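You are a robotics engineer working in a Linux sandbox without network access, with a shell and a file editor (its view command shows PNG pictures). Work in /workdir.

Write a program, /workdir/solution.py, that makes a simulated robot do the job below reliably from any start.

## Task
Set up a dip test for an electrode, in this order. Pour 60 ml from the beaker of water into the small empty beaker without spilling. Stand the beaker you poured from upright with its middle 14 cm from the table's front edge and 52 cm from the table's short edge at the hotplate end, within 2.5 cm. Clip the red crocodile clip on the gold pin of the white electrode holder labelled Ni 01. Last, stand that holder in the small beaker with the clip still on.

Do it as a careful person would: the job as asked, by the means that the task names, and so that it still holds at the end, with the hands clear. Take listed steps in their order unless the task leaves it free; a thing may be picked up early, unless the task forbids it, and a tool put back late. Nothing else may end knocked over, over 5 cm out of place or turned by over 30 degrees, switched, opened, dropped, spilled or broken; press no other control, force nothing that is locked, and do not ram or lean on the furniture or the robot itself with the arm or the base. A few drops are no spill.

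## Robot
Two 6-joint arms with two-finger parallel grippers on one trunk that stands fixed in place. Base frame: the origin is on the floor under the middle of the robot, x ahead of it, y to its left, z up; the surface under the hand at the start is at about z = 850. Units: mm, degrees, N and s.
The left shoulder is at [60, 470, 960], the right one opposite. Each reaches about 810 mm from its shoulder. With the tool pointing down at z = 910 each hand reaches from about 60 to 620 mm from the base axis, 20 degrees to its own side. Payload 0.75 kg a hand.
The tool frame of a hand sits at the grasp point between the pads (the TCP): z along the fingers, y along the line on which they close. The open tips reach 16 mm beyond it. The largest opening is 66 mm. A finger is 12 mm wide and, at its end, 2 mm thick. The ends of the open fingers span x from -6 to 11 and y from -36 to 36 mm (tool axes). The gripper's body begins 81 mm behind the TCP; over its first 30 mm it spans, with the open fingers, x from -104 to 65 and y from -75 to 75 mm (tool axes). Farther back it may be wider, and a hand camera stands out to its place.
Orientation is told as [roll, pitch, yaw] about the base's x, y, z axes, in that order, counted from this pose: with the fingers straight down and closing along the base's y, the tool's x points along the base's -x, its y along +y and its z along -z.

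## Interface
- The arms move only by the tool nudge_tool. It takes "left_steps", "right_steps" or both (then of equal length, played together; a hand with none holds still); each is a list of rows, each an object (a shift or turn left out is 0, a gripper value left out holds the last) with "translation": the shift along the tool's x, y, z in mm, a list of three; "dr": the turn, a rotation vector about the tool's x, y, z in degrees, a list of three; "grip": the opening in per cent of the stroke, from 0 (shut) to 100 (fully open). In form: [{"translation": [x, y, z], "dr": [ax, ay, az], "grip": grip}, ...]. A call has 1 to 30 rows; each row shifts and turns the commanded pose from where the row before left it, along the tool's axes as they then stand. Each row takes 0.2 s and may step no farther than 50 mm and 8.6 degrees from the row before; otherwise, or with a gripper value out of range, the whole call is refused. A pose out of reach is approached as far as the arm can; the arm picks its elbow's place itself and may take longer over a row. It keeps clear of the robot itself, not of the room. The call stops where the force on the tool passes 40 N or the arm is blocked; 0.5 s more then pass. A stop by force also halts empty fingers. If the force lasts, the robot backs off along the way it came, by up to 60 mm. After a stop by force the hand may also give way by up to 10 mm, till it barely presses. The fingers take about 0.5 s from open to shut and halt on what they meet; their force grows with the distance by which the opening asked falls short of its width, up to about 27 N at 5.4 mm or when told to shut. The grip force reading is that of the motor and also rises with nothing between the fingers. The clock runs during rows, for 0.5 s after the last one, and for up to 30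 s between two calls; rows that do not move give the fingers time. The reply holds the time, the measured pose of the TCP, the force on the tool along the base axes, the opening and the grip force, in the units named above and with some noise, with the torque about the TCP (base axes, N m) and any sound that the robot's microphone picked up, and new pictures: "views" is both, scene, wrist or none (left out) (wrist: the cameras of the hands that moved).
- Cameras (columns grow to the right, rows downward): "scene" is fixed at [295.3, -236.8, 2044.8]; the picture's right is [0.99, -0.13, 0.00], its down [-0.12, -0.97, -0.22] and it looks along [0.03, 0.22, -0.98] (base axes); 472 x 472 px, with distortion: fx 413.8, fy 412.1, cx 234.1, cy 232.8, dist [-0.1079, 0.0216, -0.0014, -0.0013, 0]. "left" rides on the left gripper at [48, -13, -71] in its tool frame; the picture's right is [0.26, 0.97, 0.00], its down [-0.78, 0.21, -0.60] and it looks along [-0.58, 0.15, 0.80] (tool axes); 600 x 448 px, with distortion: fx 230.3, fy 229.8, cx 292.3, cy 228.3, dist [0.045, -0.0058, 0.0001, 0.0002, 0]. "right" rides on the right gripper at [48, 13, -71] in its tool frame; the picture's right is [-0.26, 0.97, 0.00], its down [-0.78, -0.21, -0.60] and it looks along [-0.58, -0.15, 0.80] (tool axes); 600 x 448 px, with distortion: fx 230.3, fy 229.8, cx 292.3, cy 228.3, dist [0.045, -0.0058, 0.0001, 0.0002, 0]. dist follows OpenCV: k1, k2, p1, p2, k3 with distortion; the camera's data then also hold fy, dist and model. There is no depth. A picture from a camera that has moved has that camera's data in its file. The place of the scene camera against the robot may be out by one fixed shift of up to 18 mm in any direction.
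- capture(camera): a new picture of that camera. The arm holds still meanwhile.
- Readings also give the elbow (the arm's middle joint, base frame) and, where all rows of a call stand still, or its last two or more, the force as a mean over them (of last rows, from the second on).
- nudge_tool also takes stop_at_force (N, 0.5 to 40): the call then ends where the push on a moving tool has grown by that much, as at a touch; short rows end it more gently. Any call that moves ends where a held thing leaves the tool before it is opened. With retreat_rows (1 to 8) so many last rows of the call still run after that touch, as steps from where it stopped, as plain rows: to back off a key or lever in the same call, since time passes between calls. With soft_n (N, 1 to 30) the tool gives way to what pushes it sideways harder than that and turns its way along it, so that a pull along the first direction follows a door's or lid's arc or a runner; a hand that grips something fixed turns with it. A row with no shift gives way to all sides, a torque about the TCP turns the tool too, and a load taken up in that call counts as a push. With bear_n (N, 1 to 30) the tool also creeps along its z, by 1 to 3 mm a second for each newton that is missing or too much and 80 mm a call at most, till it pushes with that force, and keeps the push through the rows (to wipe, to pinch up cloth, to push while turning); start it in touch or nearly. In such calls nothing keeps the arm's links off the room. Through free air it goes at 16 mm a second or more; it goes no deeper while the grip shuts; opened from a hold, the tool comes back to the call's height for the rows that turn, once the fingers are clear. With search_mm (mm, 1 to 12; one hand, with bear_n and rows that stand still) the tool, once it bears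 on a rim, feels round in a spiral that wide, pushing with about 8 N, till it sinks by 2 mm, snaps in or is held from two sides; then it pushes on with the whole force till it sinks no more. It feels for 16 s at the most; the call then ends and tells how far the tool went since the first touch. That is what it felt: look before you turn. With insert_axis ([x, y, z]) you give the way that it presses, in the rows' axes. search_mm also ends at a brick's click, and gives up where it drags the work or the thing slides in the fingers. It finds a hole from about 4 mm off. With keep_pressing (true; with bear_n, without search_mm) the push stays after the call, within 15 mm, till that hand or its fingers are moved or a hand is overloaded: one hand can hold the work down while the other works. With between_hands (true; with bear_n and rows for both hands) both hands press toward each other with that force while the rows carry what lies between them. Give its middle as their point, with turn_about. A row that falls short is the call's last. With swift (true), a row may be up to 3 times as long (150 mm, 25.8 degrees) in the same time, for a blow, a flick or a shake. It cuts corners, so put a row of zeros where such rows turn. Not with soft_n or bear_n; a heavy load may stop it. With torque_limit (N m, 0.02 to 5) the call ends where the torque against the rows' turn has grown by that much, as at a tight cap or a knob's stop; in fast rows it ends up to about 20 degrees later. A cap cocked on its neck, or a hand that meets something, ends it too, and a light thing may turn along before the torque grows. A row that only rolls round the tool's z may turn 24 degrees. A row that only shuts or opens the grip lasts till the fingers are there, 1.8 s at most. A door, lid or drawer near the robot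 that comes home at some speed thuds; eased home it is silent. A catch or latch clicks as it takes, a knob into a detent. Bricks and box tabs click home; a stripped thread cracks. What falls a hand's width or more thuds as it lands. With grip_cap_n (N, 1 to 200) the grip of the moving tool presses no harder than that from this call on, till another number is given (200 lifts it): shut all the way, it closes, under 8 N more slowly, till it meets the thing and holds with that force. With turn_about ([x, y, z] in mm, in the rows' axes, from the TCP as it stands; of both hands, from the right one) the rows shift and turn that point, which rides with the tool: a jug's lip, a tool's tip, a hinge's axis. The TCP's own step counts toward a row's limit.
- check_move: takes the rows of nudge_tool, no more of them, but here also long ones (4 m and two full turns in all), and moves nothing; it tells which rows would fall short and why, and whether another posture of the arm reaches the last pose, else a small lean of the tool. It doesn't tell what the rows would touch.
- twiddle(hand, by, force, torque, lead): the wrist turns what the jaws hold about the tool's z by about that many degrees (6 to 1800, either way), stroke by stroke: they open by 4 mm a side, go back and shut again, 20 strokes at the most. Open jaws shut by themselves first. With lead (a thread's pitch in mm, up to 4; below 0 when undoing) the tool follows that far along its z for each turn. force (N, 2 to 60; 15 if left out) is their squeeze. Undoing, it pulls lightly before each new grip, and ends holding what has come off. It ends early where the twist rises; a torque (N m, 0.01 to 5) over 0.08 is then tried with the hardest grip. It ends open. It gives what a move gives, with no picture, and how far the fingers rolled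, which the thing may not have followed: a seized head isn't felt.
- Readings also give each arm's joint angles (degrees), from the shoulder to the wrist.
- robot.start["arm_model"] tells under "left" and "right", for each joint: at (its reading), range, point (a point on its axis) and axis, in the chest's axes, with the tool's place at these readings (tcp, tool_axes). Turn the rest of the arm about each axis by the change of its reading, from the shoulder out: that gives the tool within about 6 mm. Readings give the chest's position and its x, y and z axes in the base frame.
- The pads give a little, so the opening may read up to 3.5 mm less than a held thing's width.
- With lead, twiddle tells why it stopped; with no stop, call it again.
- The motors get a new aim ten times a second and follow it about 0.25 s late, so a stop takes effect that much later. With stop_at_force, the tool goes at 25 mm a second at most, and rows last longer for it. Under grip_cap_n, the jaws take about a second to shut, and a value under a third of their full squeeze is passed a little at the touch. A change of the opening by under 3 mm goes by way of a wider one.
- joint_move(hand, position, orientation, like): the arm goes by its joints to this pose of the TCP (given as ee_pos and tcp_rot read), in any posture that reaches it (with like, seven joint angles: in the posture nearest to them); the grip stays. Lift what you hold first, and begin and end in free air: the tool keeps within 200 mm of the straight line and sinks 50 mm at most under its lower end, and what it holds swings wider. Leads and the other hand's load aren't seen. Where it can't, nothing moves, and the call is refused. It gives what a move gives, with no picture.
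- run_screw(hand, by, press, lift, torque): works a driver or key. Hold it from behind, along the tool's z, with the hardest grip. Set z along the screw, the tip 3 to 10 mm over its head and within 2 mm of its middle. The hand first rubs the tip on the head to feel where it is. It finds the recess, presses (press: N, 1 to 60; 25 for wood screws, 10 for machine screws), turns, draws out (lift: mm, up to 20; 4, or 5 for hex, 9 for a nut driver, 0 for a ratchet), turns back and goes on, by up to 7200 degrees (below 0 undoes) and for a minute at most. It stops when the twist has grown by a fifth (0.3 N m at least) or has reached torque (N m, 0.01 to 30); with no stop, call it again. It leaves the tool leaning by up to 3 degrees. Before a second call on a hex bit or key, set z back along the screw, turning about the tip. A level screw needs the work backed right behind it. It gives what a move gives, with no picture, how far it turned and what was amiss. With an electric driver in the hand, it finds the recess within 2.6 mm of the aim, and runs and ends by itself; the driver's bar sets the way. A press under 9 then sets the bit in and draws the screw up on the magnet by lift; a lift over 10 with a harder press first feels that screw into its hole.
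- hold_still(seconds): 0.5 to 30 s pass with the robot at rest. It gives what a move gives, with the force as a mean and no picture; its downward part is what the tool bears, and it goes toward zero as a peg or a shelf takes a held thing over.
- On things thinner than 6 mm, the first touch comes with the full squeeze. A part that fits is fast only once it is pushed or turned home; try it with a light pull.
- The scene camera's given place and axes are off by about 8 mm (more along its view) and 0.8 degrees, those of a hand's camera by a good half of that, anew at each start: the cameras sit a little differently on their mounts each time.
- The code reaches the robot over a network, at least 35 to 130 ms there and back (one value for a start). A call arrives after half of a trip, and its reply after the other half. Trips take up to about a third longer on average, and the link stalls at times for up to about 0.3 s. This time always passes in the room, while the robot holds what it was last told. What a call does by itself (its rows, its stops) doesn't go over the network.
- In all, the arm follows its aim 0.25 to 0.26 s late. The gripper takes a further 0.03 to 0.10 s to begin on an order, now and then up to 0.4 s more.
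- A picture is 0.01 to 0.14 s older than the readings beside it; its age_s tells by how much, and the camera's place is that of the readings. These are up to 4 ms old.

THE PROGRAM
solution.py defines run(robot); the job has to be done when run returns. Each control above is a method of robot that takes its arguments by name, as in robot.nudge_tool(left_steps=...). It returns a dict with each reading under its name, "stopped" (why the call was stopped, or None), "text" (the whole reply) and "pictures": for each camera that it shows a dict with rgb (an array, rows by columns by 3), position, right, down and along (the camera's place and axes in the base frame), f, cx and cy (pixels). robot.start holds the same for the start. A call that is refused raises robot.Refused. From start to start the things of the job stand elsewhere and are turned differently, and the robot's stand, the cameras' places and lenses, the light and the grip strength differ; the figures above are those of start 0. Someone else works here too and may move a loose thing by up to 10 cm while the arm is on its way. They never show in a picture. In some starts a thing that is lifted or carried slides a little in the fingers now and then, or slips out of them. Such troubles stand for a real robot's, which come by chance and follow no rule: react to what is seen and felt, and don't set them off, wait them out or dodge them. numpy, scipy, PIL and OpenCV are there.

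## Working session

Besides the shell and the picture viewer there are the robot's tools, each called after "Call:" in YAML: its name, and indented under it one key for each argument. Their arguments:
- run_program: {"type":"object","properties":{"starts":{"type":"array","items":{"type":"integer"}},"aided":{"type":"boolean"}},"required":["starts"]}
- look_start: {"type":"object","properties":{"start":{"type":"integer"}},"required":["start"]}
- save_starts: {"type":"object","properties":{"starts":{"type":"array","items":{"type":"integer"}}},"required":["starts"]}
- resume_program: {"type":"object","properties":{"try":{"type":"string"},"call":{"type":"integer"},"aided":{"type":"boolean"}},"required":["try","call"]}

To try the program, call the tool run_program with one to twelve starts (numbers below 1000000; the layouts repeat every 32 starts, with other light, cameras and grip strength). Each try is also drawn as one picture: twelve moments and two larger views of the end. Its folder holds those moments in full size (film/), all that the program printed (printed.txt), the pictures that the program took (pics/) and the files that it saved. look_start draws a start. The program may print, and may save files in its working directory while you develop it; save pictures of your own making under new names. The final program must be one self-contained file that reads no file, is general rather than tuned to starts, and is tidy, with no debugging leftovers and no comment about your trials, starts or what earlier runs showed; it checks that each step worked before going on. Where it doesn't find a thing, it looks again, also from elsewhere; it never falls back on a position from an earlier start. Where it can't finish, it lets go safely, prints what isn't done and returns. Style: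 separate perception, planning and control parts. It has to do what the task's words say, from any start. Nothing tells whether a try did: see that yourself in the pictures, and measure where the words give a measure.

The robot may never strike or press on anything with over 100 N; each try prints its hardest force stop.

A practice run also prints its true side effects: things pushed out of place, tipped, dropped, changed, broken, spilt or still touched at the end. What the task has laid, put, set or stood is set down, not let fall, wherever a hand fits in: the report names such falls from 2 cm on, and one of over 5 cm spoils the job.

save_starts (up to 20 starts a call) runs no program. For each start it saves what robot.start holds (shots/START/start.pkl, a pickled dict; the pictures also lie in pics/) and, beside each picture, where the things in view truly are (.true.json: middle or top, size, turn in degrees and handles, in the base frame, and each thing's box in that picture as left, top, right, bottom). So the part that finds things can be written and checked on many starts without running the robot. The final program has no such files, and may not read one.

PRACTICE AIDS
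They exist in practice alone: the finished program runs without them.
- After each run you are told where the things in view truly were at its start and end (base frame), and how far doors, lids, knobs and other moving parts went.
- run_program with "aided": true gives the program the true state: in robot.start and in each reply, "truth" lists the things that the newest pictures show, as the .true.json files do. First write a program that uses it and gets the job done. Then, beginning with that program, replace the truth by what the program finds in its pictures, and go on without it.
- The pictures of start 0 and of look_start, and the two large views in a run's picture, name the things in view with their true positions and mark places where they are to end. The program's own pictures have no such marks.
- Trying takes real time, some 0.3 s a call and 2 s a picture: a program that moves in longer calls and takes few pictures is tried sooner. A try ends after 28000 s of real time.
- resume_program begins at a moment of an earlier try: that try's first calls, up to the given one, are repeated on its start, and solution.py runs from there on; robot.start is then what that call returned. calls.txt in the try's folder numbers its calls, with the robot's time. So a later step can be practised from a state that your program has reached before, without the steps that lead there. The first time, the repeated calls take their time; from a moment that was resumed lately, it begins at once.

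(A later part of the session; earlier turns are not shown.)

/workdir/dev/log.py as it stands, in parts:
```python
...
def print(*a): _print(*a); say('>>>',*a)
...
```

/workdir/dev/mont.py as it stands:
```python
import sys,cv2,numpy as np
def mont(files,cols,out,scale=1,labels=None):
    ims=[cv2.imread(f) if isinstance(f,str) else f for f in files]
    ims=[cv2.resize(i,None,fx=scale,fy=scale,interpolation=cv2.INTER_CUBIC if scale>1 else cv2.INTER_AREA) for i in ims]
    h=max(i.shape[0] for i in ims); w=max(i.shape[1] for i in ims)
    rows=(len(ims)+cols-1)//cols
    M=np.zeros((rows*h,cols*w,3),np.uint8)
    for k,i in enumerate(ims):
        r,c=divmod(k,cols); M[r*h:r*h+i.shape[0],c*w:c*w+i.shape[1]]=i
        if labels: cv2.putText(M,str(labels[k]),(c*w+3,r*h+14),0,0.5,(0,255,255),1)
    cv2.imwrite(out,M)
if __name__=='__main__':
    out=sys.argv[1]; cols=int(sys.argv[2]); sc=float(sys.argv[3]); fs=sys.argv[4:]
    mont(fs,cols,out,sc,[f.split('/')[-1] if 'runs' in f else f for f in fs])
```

View /workdir/view/a.png

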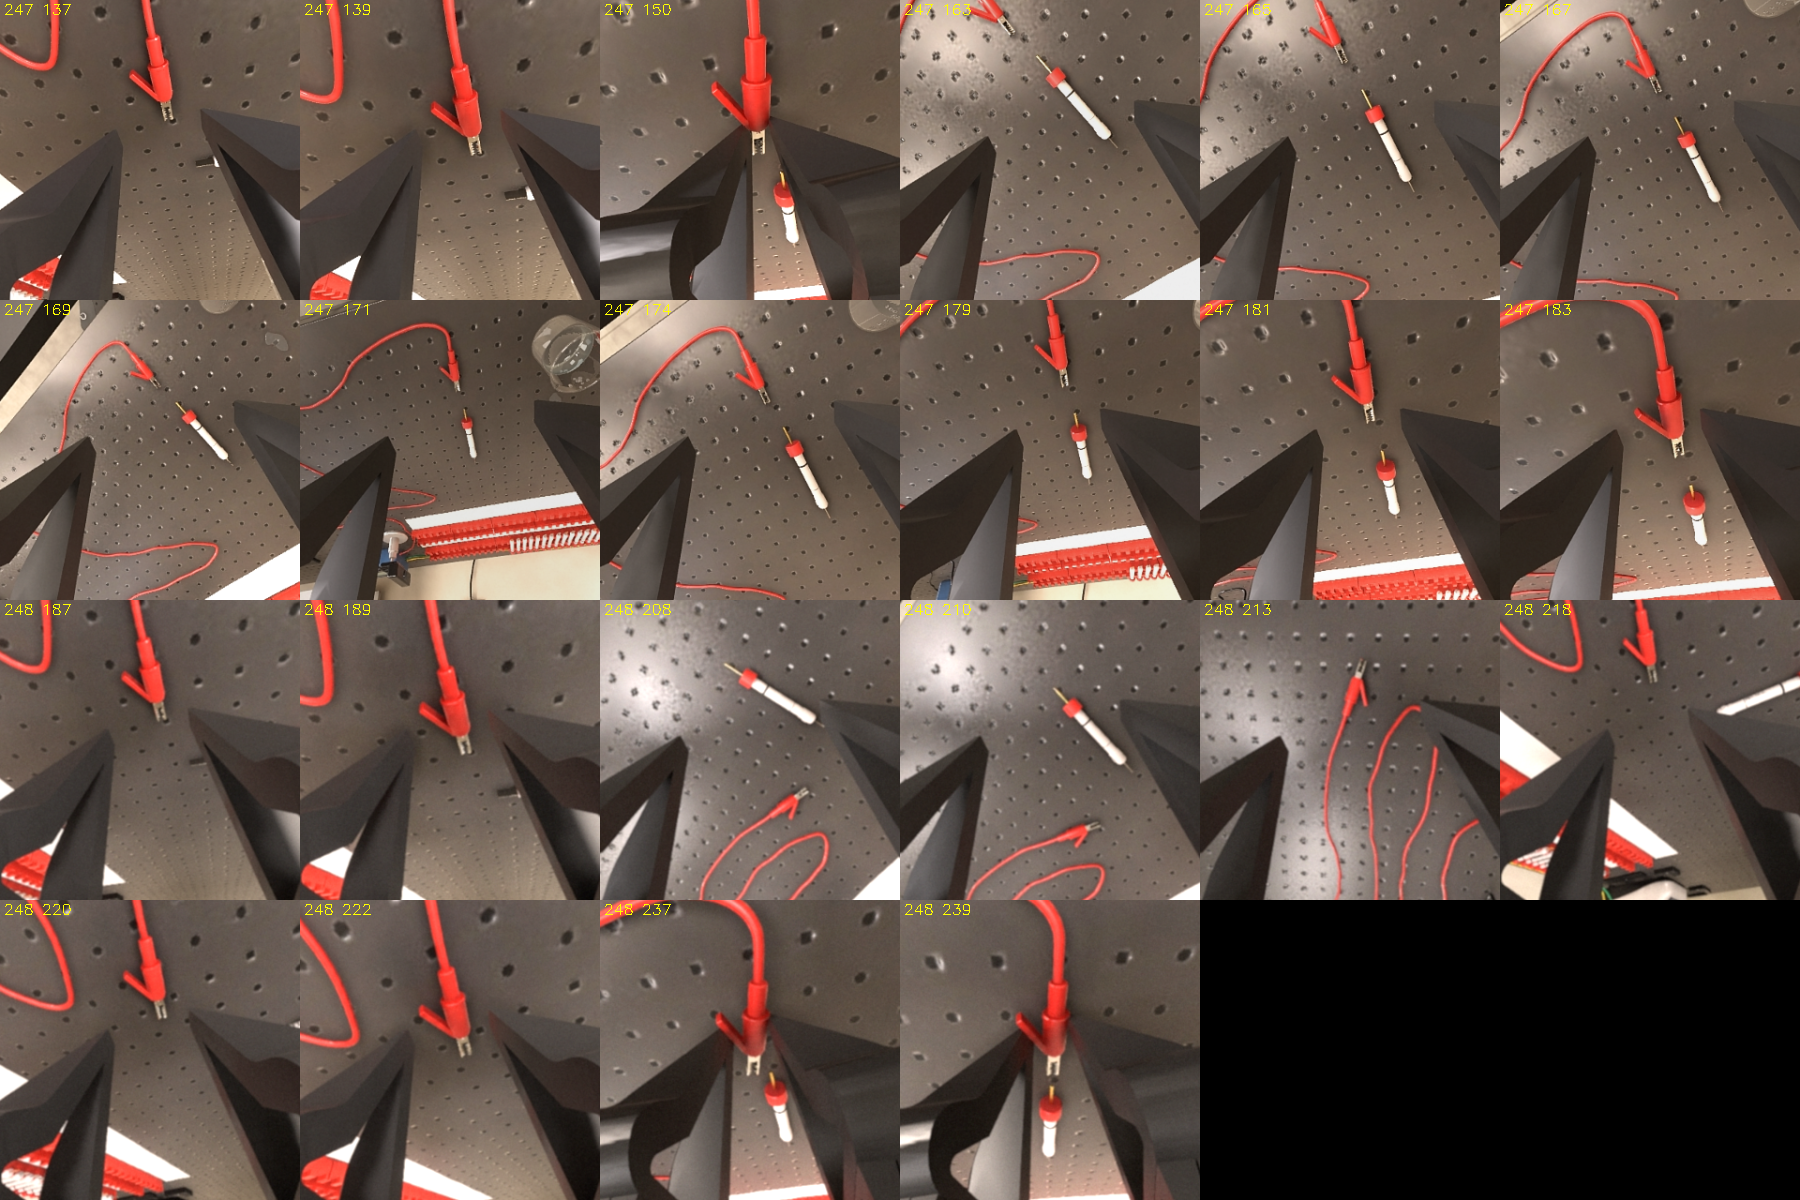

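View /workdir/view/b.png

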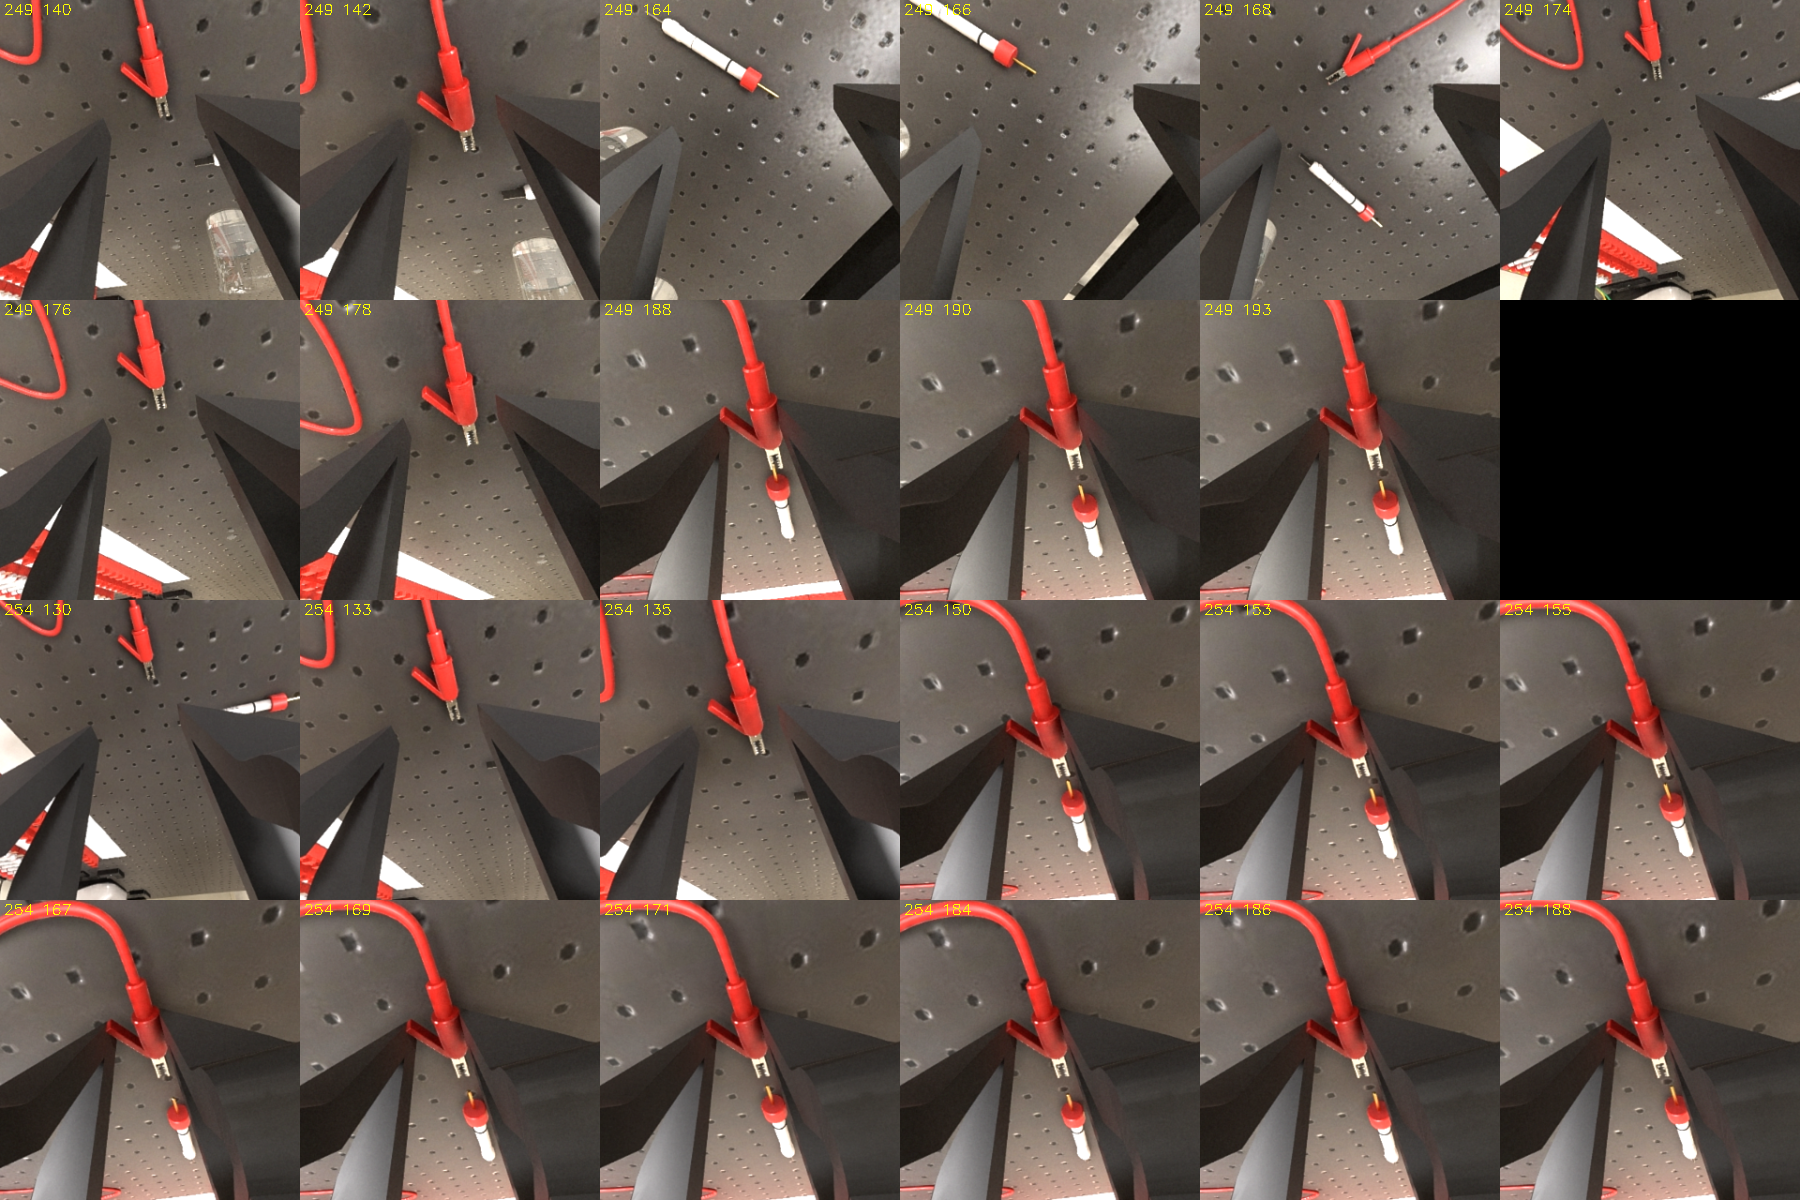

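Call:
run_program:
  starts: [259,260,261,262,263,264,265,266,267,268]

```text
start 259: the program ran to its end; ended at 376 s after 235 calls; force stops 0; side effects: none; picture: runs/069_start259/film.png
truly, at the start (base frame, mm): rinse beaker middle [444.0, 252.0, 892.0], turned 39.0 degrees; small beaker middle [343.0, 26.0, 886.0], turned 62.0 degrees; optical table front edge top [325.0, 80.0, 850.0], turned -90.0 degrees; red crocodile clip middle [471.0, -171.0, 855.0], turned 0.0 degrees; electrode holder middle [391.0, -90.0, 856.0], turned -90.0 degrees
truly, at the end (base frame, mm): rinse beaker middle [331.0, 174.0, 892.0], turned 28.0 degrees; small beaker middle [343.0, 26.0, 886.0], turned 62.0 degrees; optical table front edge top [325.0, 80.0, 850.0], turned -90.0 degrees; red crocodile clip middle [341.0, -22.0, 971.0], turned 178.0 degrees; electrode holder middle [345.0, 15.0, 907.0], turned 160.0 degrees; notebook middle [330.0, -645.0, 856.0], turned -94.0 degrees; red lead middle [499.0, -247.0, 868.0]; medium stir bar middle [534.0, -585.0, 858.0], turned -96.0 degrees; long stir bar middle [550.0, -585.0, 858.0], turned -88.0 degrees; glass dish middle [550.0, -585.0, 856.0], turned -90.0 degrees; marker pen middle [495.0, -700.0, 859.0], turned -84.0 degrees; webcam middle [689.0, -348.0, 909.0], turned -90.0 degrees
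truly, parts that move: heat knob turns from 0 (shut) to 280 (open) degrees: 0 at the start, 0 to 0 on the way, 0 at the end; stirring speed knob turns from 0 (shut) to 280 (open) degrees: 0 at the start, 0 to 0 on the way, 0 at the end; potentiostat power button slides from 0 (shut) to 2 (open) mm: -0 at the start, -0 to -0 on the way, -0 at the end; potentiostat run button slides from 0 (shut) to 2 (open) mm: -0 at the start, -0 to -0 on the way, -0 at the end
The dip test is set up.

start 260: the program ran to its end; ended at 445 s after 290 calls; force stops 0; side effects: none; picture: runs/069_start260/film.png
truly, at the start (base frame, mm): rinse beaker middle [481.0, 176.0, 892.0], turned -124.0 degrees; small beaker middle [373.0, 31.0, 886.0], turned 78.0 degrees; optical table front edge top [375.0, 130.0, 850.0], turned -90.0 degrees; red crocodile clip middle [521.0, -121.0, 855.0], turned 0.0 degrees; electrode holder middle [441.0, -40.0, 856.0], turned -90.0 degrees
truly, at the end (base frame, mm): rinse beaker middle [387.0, 229.0, 892.0], turned -138.0 degrees; small beaker middle [373.0, 30.0, 886.0], turned 78.0 degrees; optical table front edge top [375.0, 130.0, 850.0], turned -90.0 degrees; red crocodile clip middle [352.0, -16.0, 969.0], turned -168.0 degrees; electrode holder middle [369.0, 21.0, 907.0], turned -166.0 degrees; notebook middle [380.0, -595.0, 856.0], turned -94.0 degrees; red lead middle [529.0, -216.0, 864.0]; medium stir bar middle [584.0, -535.0, 858.0], turned -96.0 degrees; long stir bar middle [600.0, -535.0, 858.0], turned -88.0 degrees; glass dish middle [600.0, -535.0, 856.0], turned -90.0 degrees; short stir bar middle [616.0, -535.0, 858.0], turned -80.0 degrees; marker pen middle [545.0, -650.0, 859.0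], turned -84.0 degrees
truly, parts that move: heat knob turns from 0 (shut) to 280 (open) degrees: 0 at the start, 0 to 0 on the way, 0 at the end; stirring speed knob turns from 0 (shut) to 280 (open) degrees: 0 at the start, 0 to 0 on the way, 0 at the end
Could not clip the red clip on the holder's pin: the electrode holder isn't where it was.
The dip test is set up.

start 261: the program ran to its end; ended at 371 s after 219 calls; force stops 0; side effects: none; picture: runs/069_start261/film.png
truly, at the start (base frame, mm): rinse beaker middle [502.0, 155.0, 892.0], turned 13.0 degrees; small beaker middle [433.0, -41.0, 886.0], turned 11.0 degrees; optical table front edge top [375.0, 30.0, 850.0], turned -90.0 degrees; red crocodile clip middle [521.0, -221.0, 855.0], turned 0.0 degrees; electrode holder middle [441.0, -140.0, 856.0], turned -90.0 degrees
truly, at the end (base frame, mm): rinse beaker middle [383.0, 124.0, 892.0], turned 14.0 degrees; small beaker middle [433.0, -41.0, 886.0], turned 11.0 degrees; optical table front edge top [375.0, 30.0, 850.0], turned -90.0 degrees; red crocodile clip middle [431.0, -89.0, 969.0], turned -169.0 degrees; electrode holder middle [436.0, -51.0, 905.0], turned -101.0 degrees; red lead middle [564.0, -323.0, 865.0]; notebook middle [380.0, -695.0, 856.0], turned -94.0 degrees; medium stir bar middle [584.0, -635.0, 858.0], turned -96.0 degrees; long stir bar middle [600.0, -635.0, 858.0], turned -88.0 degrees; glass dish middle [600.0, -635.0, 856.0], turned -90.0 degrees
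truly, parts that move: heat knob turns from 0 (shut) to 280 (open) degrees: 0 at the start, 0 to 0 on the way, 0 at the end; stirring speed knob turns from 0 (shut) to 280 (open) degrees: 0 at the start, 0 to 0 on the way, 0 at the end; potentiostat power button slides from 0 (shut) to 2 (open) mm: -0 at the start, -0 to -0 on the way, -0 at the end
The dip test is set up.

start 262: the program ran to its end; ended at 351 s after 212 calls; force stops 0; side effects: none; picture: runs/069_start262/film.png
truly, at the start (base frame, mm): rinse beaker middle [548.0, 121.0, 892.0], turned -134.0 degrees; small beaker middle [521.0, -83.0, 886.0], turned -154.0 degrees; optical table front edge top [425.0, 30.0, 850.0], turned -90.0 degrees; red crocodile clip middle [571.0, -221.0, 855.0], turned 0.0 degrees; electrode holder middle [491.0, -140.0, 856.0], turned -90.0 degrees
truly, at the end (base frame, mm): rinse beaker middle [435.0, 128.0, 892.0], turned -117.0 degrees; small beaker middle [521.0, -83.0, 886.0], turned -154.0 degrees; optical table front edge top [425.0, 30.0, 850.0], turned -90.0 degrees; red crocodile clip middle [510.0, -131.0, 971.0], turned -174.0 degrees; electrode holder middle [520.0, -93.0, 907.0], turned 172.0 degrees; notebook middle [430.0, -695.0, 856.0], turned -94.0 degrees; red lead middle [628.0, -319.0, 866.0]; medium stir bar middle [634.0, -635.0, 858.0], turned -96.0 degrees
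truly, parts that move: stirring speed knob turns from 0 (shut) to 280 (open) degrees: 0 at the start, 0 to 0 on the way, 0 at the end; heat knob turns from 0 (shut) to 280 (open) degrees: 0 at the start, 0 to 0 on the way, 0 at the end; potentiostat power button slides from 0 (shut) to 2 (open) mm: -0 at the start, -0 to -0 on the way, -0 at the end; potentiostat run button slides from 0 (shut) to 2 (open) mm: -0 at the start, -0 to -0 on the way, -0 at the end
The dip test is set up.

start 263: the program ran to its end; ended at 368 s after 211 calls; force stops 0; side effects: none; picture: runs/069_start263/film.png
truly, at the start (base frame, mm): rinse beaker middle [499.0, 94.0, 892.0], turned -92.0 degrees; small beaker middle [425.0, -29.0, 886.0], turned -71.0 degrees; optical table front edge top [375.0, 30.0, 850.0], turned -90.0 degrees; red crocodile clip middle [521.0, -221.0, 855.0], turned 0.0 degrees; electrode holder middle [441.0, -140.0, 856.0], turned -90.0 degrees
truly, at the end (base frame, mm): rinse beaker middle [384.0, 124.0, 892.0], turned -92.0 degrees; small beaker middle [425.0, -32.0, 886.0], turned -71.0 degrees; optical table front edge top [375.0, 30.0, 850.0], turned -90.0 degrees; red crocodile clip middle [426.0, -79.0, 971.0], turned -176.0 degrees; electrode holder middle [427.0, -42.0, 907.0], turned -173.0 degrees; red lead middle [564.0, -321.0, 865.0]; notebook middle [380.0, -695.0, 856.0], turned -94.0 degrees; medium stir bar middle [584.0, -635.0, 858.0], turned -96.0 degrees; long stir bar middle [600.0, -635.0, 858.0], turned -88.0 degrees; glass dish middle [600.0, -635.0, 856.0], turned -90.0 degrees
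truly, parts that move: heat knob turns from 0 (shut) to 280 (open) degrees: 0 at the start, 0 to 0 on the way, 0 at the end; stirring speed knob turns from 0 (shut) to 280 (open) degrees: 0 at the start, 0 to 0 on the way, 0 at the end; potentiostat power button slides from 0 (shut) to 2 (open) mm: -0 at the start, -0 to -0 on the way, -0 at the end; potentiostat run button slides from 0 (shut) to 2 (open) mm: -0 at the start, -0 to -0 on the way, -0 at the end
The dip test is set up.

start 264: the program ran to its end; ended at 355 s after 207 calls; force stops 0; side effects: none; picture: runs/069_start264/film.png
truly, at the start (base frame, mm): rinse beaker middle [451.0, 157.0, 892.0], turned -174.0 degrees; small beaker middle [421.0, -21.0, 886.0], turned -152.0 degrees; optical table front edge top [325.0, 80.0, 850.0], turned -90.0 degrees; red crocodile clip middle [471.0, -171.0, 855.0], turned 0.0 degrees; electrode holder middle [391.0, -90.0, 856.0], turned -90.0 degrees
truly, at the end (base frame, mm): rinse beaker middle [335.0, 177.0, 892.0], turned -152.0 degrees; small beaker middle [421.0, -21.0, 886.0], turned -152.0 degrees; optical table front edge top [325.0, 80.0, 850.0], turned -90.0 degrees; red crocodile clip middle [416.0, -69.0, 971.0], turned -175.0 degrees; electrode holder middle [423.0, -32.0, 907.0], turned 168.0 degrees; notebook middle [330.0, -645.0, 856.0], turned -94.0 degrees; red lead middle [524.0, -248.0, 866.0]; medium stir bar middle [534.0, -585.0, 858.0], turned -96.0 degrees; long stir bar middle [550.0, -585.0, 858.0], turned -88.0 degrees; glass dish middle [550.0, -585.0, 856.0], turned -90.0 degrees; short stir bar middle [566.0, -585.0, 858.0], turned -80.0 degrees; marker pen middle [495.0, -700.0,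 859.0], turned -84.0 degrees; webcam middle [689.0, -348.0, 909.0], turned -90.0 degrees; stirring speed knob middle [711.0, 407.0, 922.0], turned to 0.0 degrees (shut 0.0, open 280.0)
truly, parts that move: heat knob turns from 0 (shut) to 280 (open) degrees: 0 at the start, 0 to 0 on the way, 0 at the end; stirring speed knob turns from 0 (shut) to 280 (open) degrees: 0 at the start, 0 to 0 on the way, 0 at the end; potentiostat power button slides from 0 (shut) to 2 (open) mm: -0 at the start, -0 to -0 on the way, -0 at the end; potentiostat run button slides from 0 (shut) to 2 (open) mm: -0 at the start, -0 to -0 on the way, -0 at the end
The dip test is set up.

start 265: the program ran to its end; ended at 331 s after 200 calls; force stops 0; side effects: none; picture: runs/069_start265/film.png
truly, at the start (base frame, mm): rinse beaker middle [462.0, 191.0, 892.0], turned 17.0 degrees; small beaker middle [437.0, 84.0, 886.0], turned 169.0 degrees; optical table front edge top [375.0, 80.0, 850.0], turned -90.0 degrees; red crocodile clip middle [521.0, -171.0, 855.0], turned 0.0 degrees; electrode holder middle [441.0, -90.0, 856.0], turned -90.0 degrees
truly, at the end (base frame, mm): rinse beaker middle [383.0, 176.0, 892.0], turned 28.0 degrees; small beaker middle [437.0, 84.0, 886.0], turned 169.0 degrees; optical table front edge top [375.0, 80.0, 850.0], turned -90.0 degrees; red crocodile clip middle [440.0, 36.0, 971.0], turned -166.0 degrees; electrode holder middle [440.0, 74.0, 907.0], turned -158.0 degrees; notebook middle [380.0, -645.0, 856.0], turned -94.0 degrees; red lead middle [570.0, -245.0, 866.0]; long stir bar middle [600.0, -585.0, 858.0], turned -88.0 degrees; glass dish middle [600.0, -585.0, 856.0], turned -90.0 degrees
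truly, parts that move: heat knob turns from 0 (shut) to 280 (open) degrees: 0 at the start, 0 to 0 on the way, 0 at the end; stirring speed knob turns from 0 (shut) to 280 (open) degrees: 0 at the start, 0 to 0 on the way, 0 at the end; potentiostat power button slides from 0 (shut) to 2 (open) mm: -0 at the start, -0 to -0 on the way, -0 at the end; potentiostat run button slides from 0 (shut) to 2 (open) mm: -0 at the start, -0 to -0 on the way, -0 at the end
The dip test is set up.

start 266: the program ran to its end; ended at 453 s after 257 calls; force stops 0; side effects: none; picture: runs/069_start266/film.png
truly, at the start (base frame, mm): rinse beaker middle [481.0, 123.0, 892.0], turned 96.0 degrees; small beaker middle [367.0, 66.0, 886.0], turned -100.0 degrees; optical table front edge top [425.0, 80.0, 850.0], turned -90.0 degrees; red crocodile clip middle [571.0, -171.0, 855.0], turned 0.0 degrees; electrode holder middle [491.0, -90.0, 856.0], turned -90.0 degrees
truly, at the end (base frame, mm): rinse beaker middle [433.0, 179.0, 892.0], turned -168.0 degrees; small beaker middle [367.0, 67.0, 886.0], turned -100.0 degrees; optical table front edge top [425.0, 80.0, 850.0], turned -90.0 degrees; red crocodile clip middle [362.0, 17.0, 970.0], turned -161.0 degrees; electrode holder middle [367.0, 56.0, 907.0], turned -161.0 degrees; notebook middle [430.0, -645.0, 856.0], turned -94.0 degrees; red lead middle [573.0, -232.0, 870.0]; medium stir bar middle [634.0, -585.0, 858.0], turned -96.0 degrees; long stir bar middle [650.0, -585.0, 858.0], turned -88.0 degrees; glass dish middle [650.0, -585.0, 856.0], turned -90.0 degrees
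truly, parts that move: stirring speed knob turns from 0 (shut) to 280 (open) degrees: 0 at the start, 0 to 0 on the way, 0 at the end; heat knob turns from 0 (shut) to 280 (open) degrees: 0 at the start, 0 to 0 on the way, 0 at the end; potentiostat power button slides from 0 (shut) to 2 (open) mm: -0 at the start, -0 to -0 on the way, -0 at the end; potentiostat run button slides from 0 (shut) to 2 (open) mm: -0 at the start, -0 to -0 on the way, -0 at the end
The dip test is set up.

start 267: the program ran to its end; ended at 437 s after 240 calls; force stops 0; side effects: none; picture: runs/069_start267/film.png
truly, at the start (base frame, mm): rinse beaker middle [509.0, 95.0, 892.0], turned 115.0 degrees; small beaker middle [413.0, 14.0, 886.0], turned 159.0 degrees; optical table front edge top [375.0, 30.0, 850.0], turned -90.0 degrees; red crocodile clip middle [521.0, -221.0, 855.0], turned 0.0 degrees; electrode holder middle [441.0, -140.0, 856.0], turned -90.0 degrees
truly, at the end (base frame, mm): rinse beaker middle [382.0, 124.0, 892.0], turned -135.0 degrees; small beaker middle [413.0, 14.0, 886.0], turned 160.0 degrees; optical table front edge top [375.0, 30.0, 850.0], turned -90.0 degrees; red crocodile clip middle [409.0, -34.0, 971.0], turned -174.0 degrees; electrode holder middle [415.0, 3.0, 907.0], turned -151.0 degrees; red lead middle [562.0, -303.0, 866.0]; notebook middle [380.0, -695.0, 856.0], turned -94.0 degrees; medium stir bar middle [584.0, -635.0, 858.0], turned -96.0 degrees; long stir bar middle [600.0, -635.0, 858.0], turned -88.0 degrees; glass dish middle [600.0, -635.0, 856.0], turned -90.0 degrees; short stir bar middle [616.0, -635.0, 858.0], turned -80.0 degrees
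truly, parts that move: heat knob turns from 0 (shut) to 280 (open) degrees: 0 at the start, 0 to 0 on the way, 0 at the end; stirring speed knob turns from 0 (shut) to 280 (open) degrees: 0 at the start, 0 to 0 on the way, 0 at the end
The dip test is set up.

start 268: the program ran to its end; ended at 424 s after 246 calls; force stops 0; side effects: none; picture: runs/069_start268/film.png
truly, at the start (base frame, mm): rinse beaker middle [473.0, 142.0, 892.0], turned 91.0 degrees; small beaker middle [452.0, -6.0, 886.0], turned -67.0 degrees; optical table front edge top [375.0, 30.0, 850.0], turned -90.0 degrees; red crocodile clip middle [521.0, -221.0, 855.0], turned 0.0 degrees; electrode holder middle [441.0, -140.0, 856.0], turned -90.0 degrees
truly, at the end (base frame, mm): rinse beaker middle [383.0, 125.0, 892.0], turned -133.0 degrees; small beaker middle [452.0, -6.0, 886.0], turned -67.0 degrees; optical table front edge top [375.0, 30.0, 850.0], turned -90.0 degrees; red crocodile clip middle [445.0, -54.0, 971.0], turned 175.0 degrees; electrode holder middle [451.0, -17.0, 907.0], turned 157.0 degrees; red lead middle [573.0, -272.0, 866.0]; notebook middle [380.0, -695.0, 856.0], turned -94.0 degrees; medium stir bar middle [584.0, -635.0, 858.0], turned -96.0 degrees; long stir bar middle [600.0, -635.0, 858.0], turned -88.0 degrees; glass dish middle [600.0, -635.0, 856.0], turned -90.0 degrees
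truly, parts that move: heat knob turns from 0 (shut) to 280 (open) degrees: 0 at the start, 0 to 0 on the way, 0 at the end; stirring speed knob turns from 0 (shut) to 280 (open) degrees: 0 at the start, 0 to 0 on the way, 0 at the end
The dip test is set up.
```

```bash
cd /workdir && python dev/ver.py 069 259:343,26 260:373,30 261:433,-41 262:521,-83 263:425,-32 264:421,-21 265:437,84 266:367,67 267:413,14 268:452,-6 | sed -E 's/ [0-9]+[lr]:0//g' | cut -c1-110; python dev/ver2.py 069 259:444,252,331,174 260:481,176,387,229 261:502,155,383,124 262:548,121,435,128 263:499,94,384,124 264:451,157,335,177 265:462,191,383,176 266:481,123,433,179 267:509,95,382,124 268:473,142,383,125
python - <<'E'
import math
for s,(x,y,fx,fy) in {259:(331,174,325,80),260:(387,229,375,130),261:(383,124,375,30),262:(435,128,425,30),263:(384,124,375,30),264:(335,177,325,80),265:(383,176,375,80),266:(433,179,425,80),267:(382,124,375,30),268:(383,125,375,30)}.items(): print(s,round(math.hypot(x-fx,y-fy-100),1),end=' | ')
E
cmp solution.py /tmp/solution_068.py && cmp solution.py runs/069_start268/solution.py && echo unchanged
```

```text
259 093r:56 094r:56 096r:56 126l:54 135l:53 138l:53 213l:53 219l:54 221l:55 241l:54 257r:58 258l:61 264l:75 26
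260 089r:58 090r:57 093r:58 123l:56 128r:59 132l:55 135l:56 163r:61 168l:55 171l:56 197l:56 201r:59 203r:59 20
261 089r:58 090r:58 092r:58 118l:56 122l:57 125r:60 127r:59 130l:57 134l:57 189r:59 191r:59 192l:104 198l:61 2
262 090r:62 091r:61 093r:61 129r:63 131r:62 179r:64 181r:61 188l:62 190l:62 191r:63 193r:60 213l:60 230r:66 23
263 088r:61 089r:61 092r:62 115l:58 121l:58 130l:57 136l:63 138l:62 140l:58 144l:57 188l:57 194l:58 196l:58 19
264 094r:56 095r:57 097r:57 123l:56 127l:59 130r:60 132r:59 136l:60 139l:58 180r:60 183l:60 189l:57 191l:58 19
265 086r:57 087r:57 089r:58 115l:58 119l:56 128l:55 131l:55 171l:56 177l:57 179l:57 204l:57 221r:62 222l:64 22
266 142r:54 143r:54 146r:54 149r:54 152r:61 153r:61 155r:62 181l:60 190l:59 193l:59 235l:59 240l:60 242l:61 26
267 136r:58 137r:58 139r:58 159l:58 161l:58 164l:59 167l:58 176l:57 179l:57 223l:57 228l:59 230l:60 231r:58 25
268 145r:60 146r:59 149r:59 171l:61 173l:57 177l:56 185l:58 189l:57 224l:57 230l:58 232l:58 233r:60 254l:56 27
259 before 149.5 after 94.1 poured 55.5
260 before 149.0 after 91.8 poured 57.2
261 before 148.1 after 90.8 poured 57.3
262 before 148.6 after 86.9 poured 61.7
263 before 149.6 after 90.9 poured 58.7
264 before 149.2 after 90.3 poured 58.8
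265 before 148.8 after 90.7 poured 58.1
266 before 148.6 after 86.2 poured 62.4
267 before 148.2 after 89.6 poured 58.6
268 before 149.5 after 89.8 poured 59.8
259 8.5 | 260 12.0 | 261 10.0 | 262 10.2 | 263 10.8 | 264 10.4 | 265 8.9 | 266 8.1 | 267 9.2 | 268 9.4 | unchanged
```

View /workdir/view/ends.png

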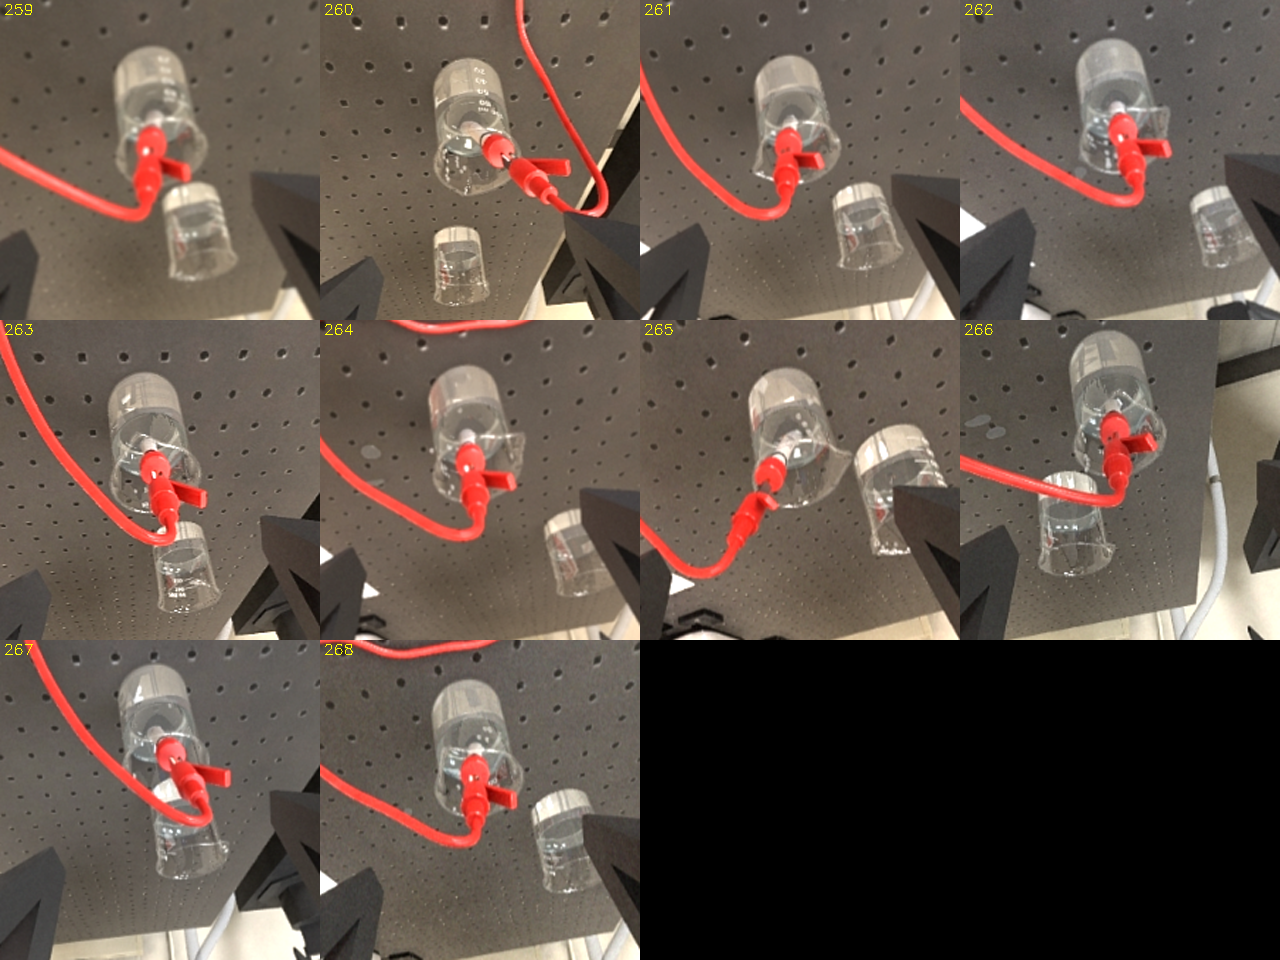

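```bash
cd /workdir && python - <<'E'
import sys,glob; sys.path.insert(0,'/workdir/dev')
from mont import mont; import cv2
F=[];N=[]
L=[f for f in sorted(glob.glob('runs/069_start260/pics/*right.png')) if 136<=int(f.split('/')[-1][:3])<=212]
print([f.split('/')[-1][:3] for f in L])
for f in L[:18]:
    im=cv2.imread(f); F.append(cv2.resize(cv2.convertScaleAbs(im[40:400,120:480],alpha=min(3,100/im.mean())),(240,240),interpolation=cv2.INTER_AREA)); N.append(f.split('/')[-1][:3])
mont(F,6,'/workdir/view/a.png',1,N)
E
```

```text
['136', '139', '141', '163', '165', '167', '172', '174', '177', '189', '201', '203', '205', '211']
```

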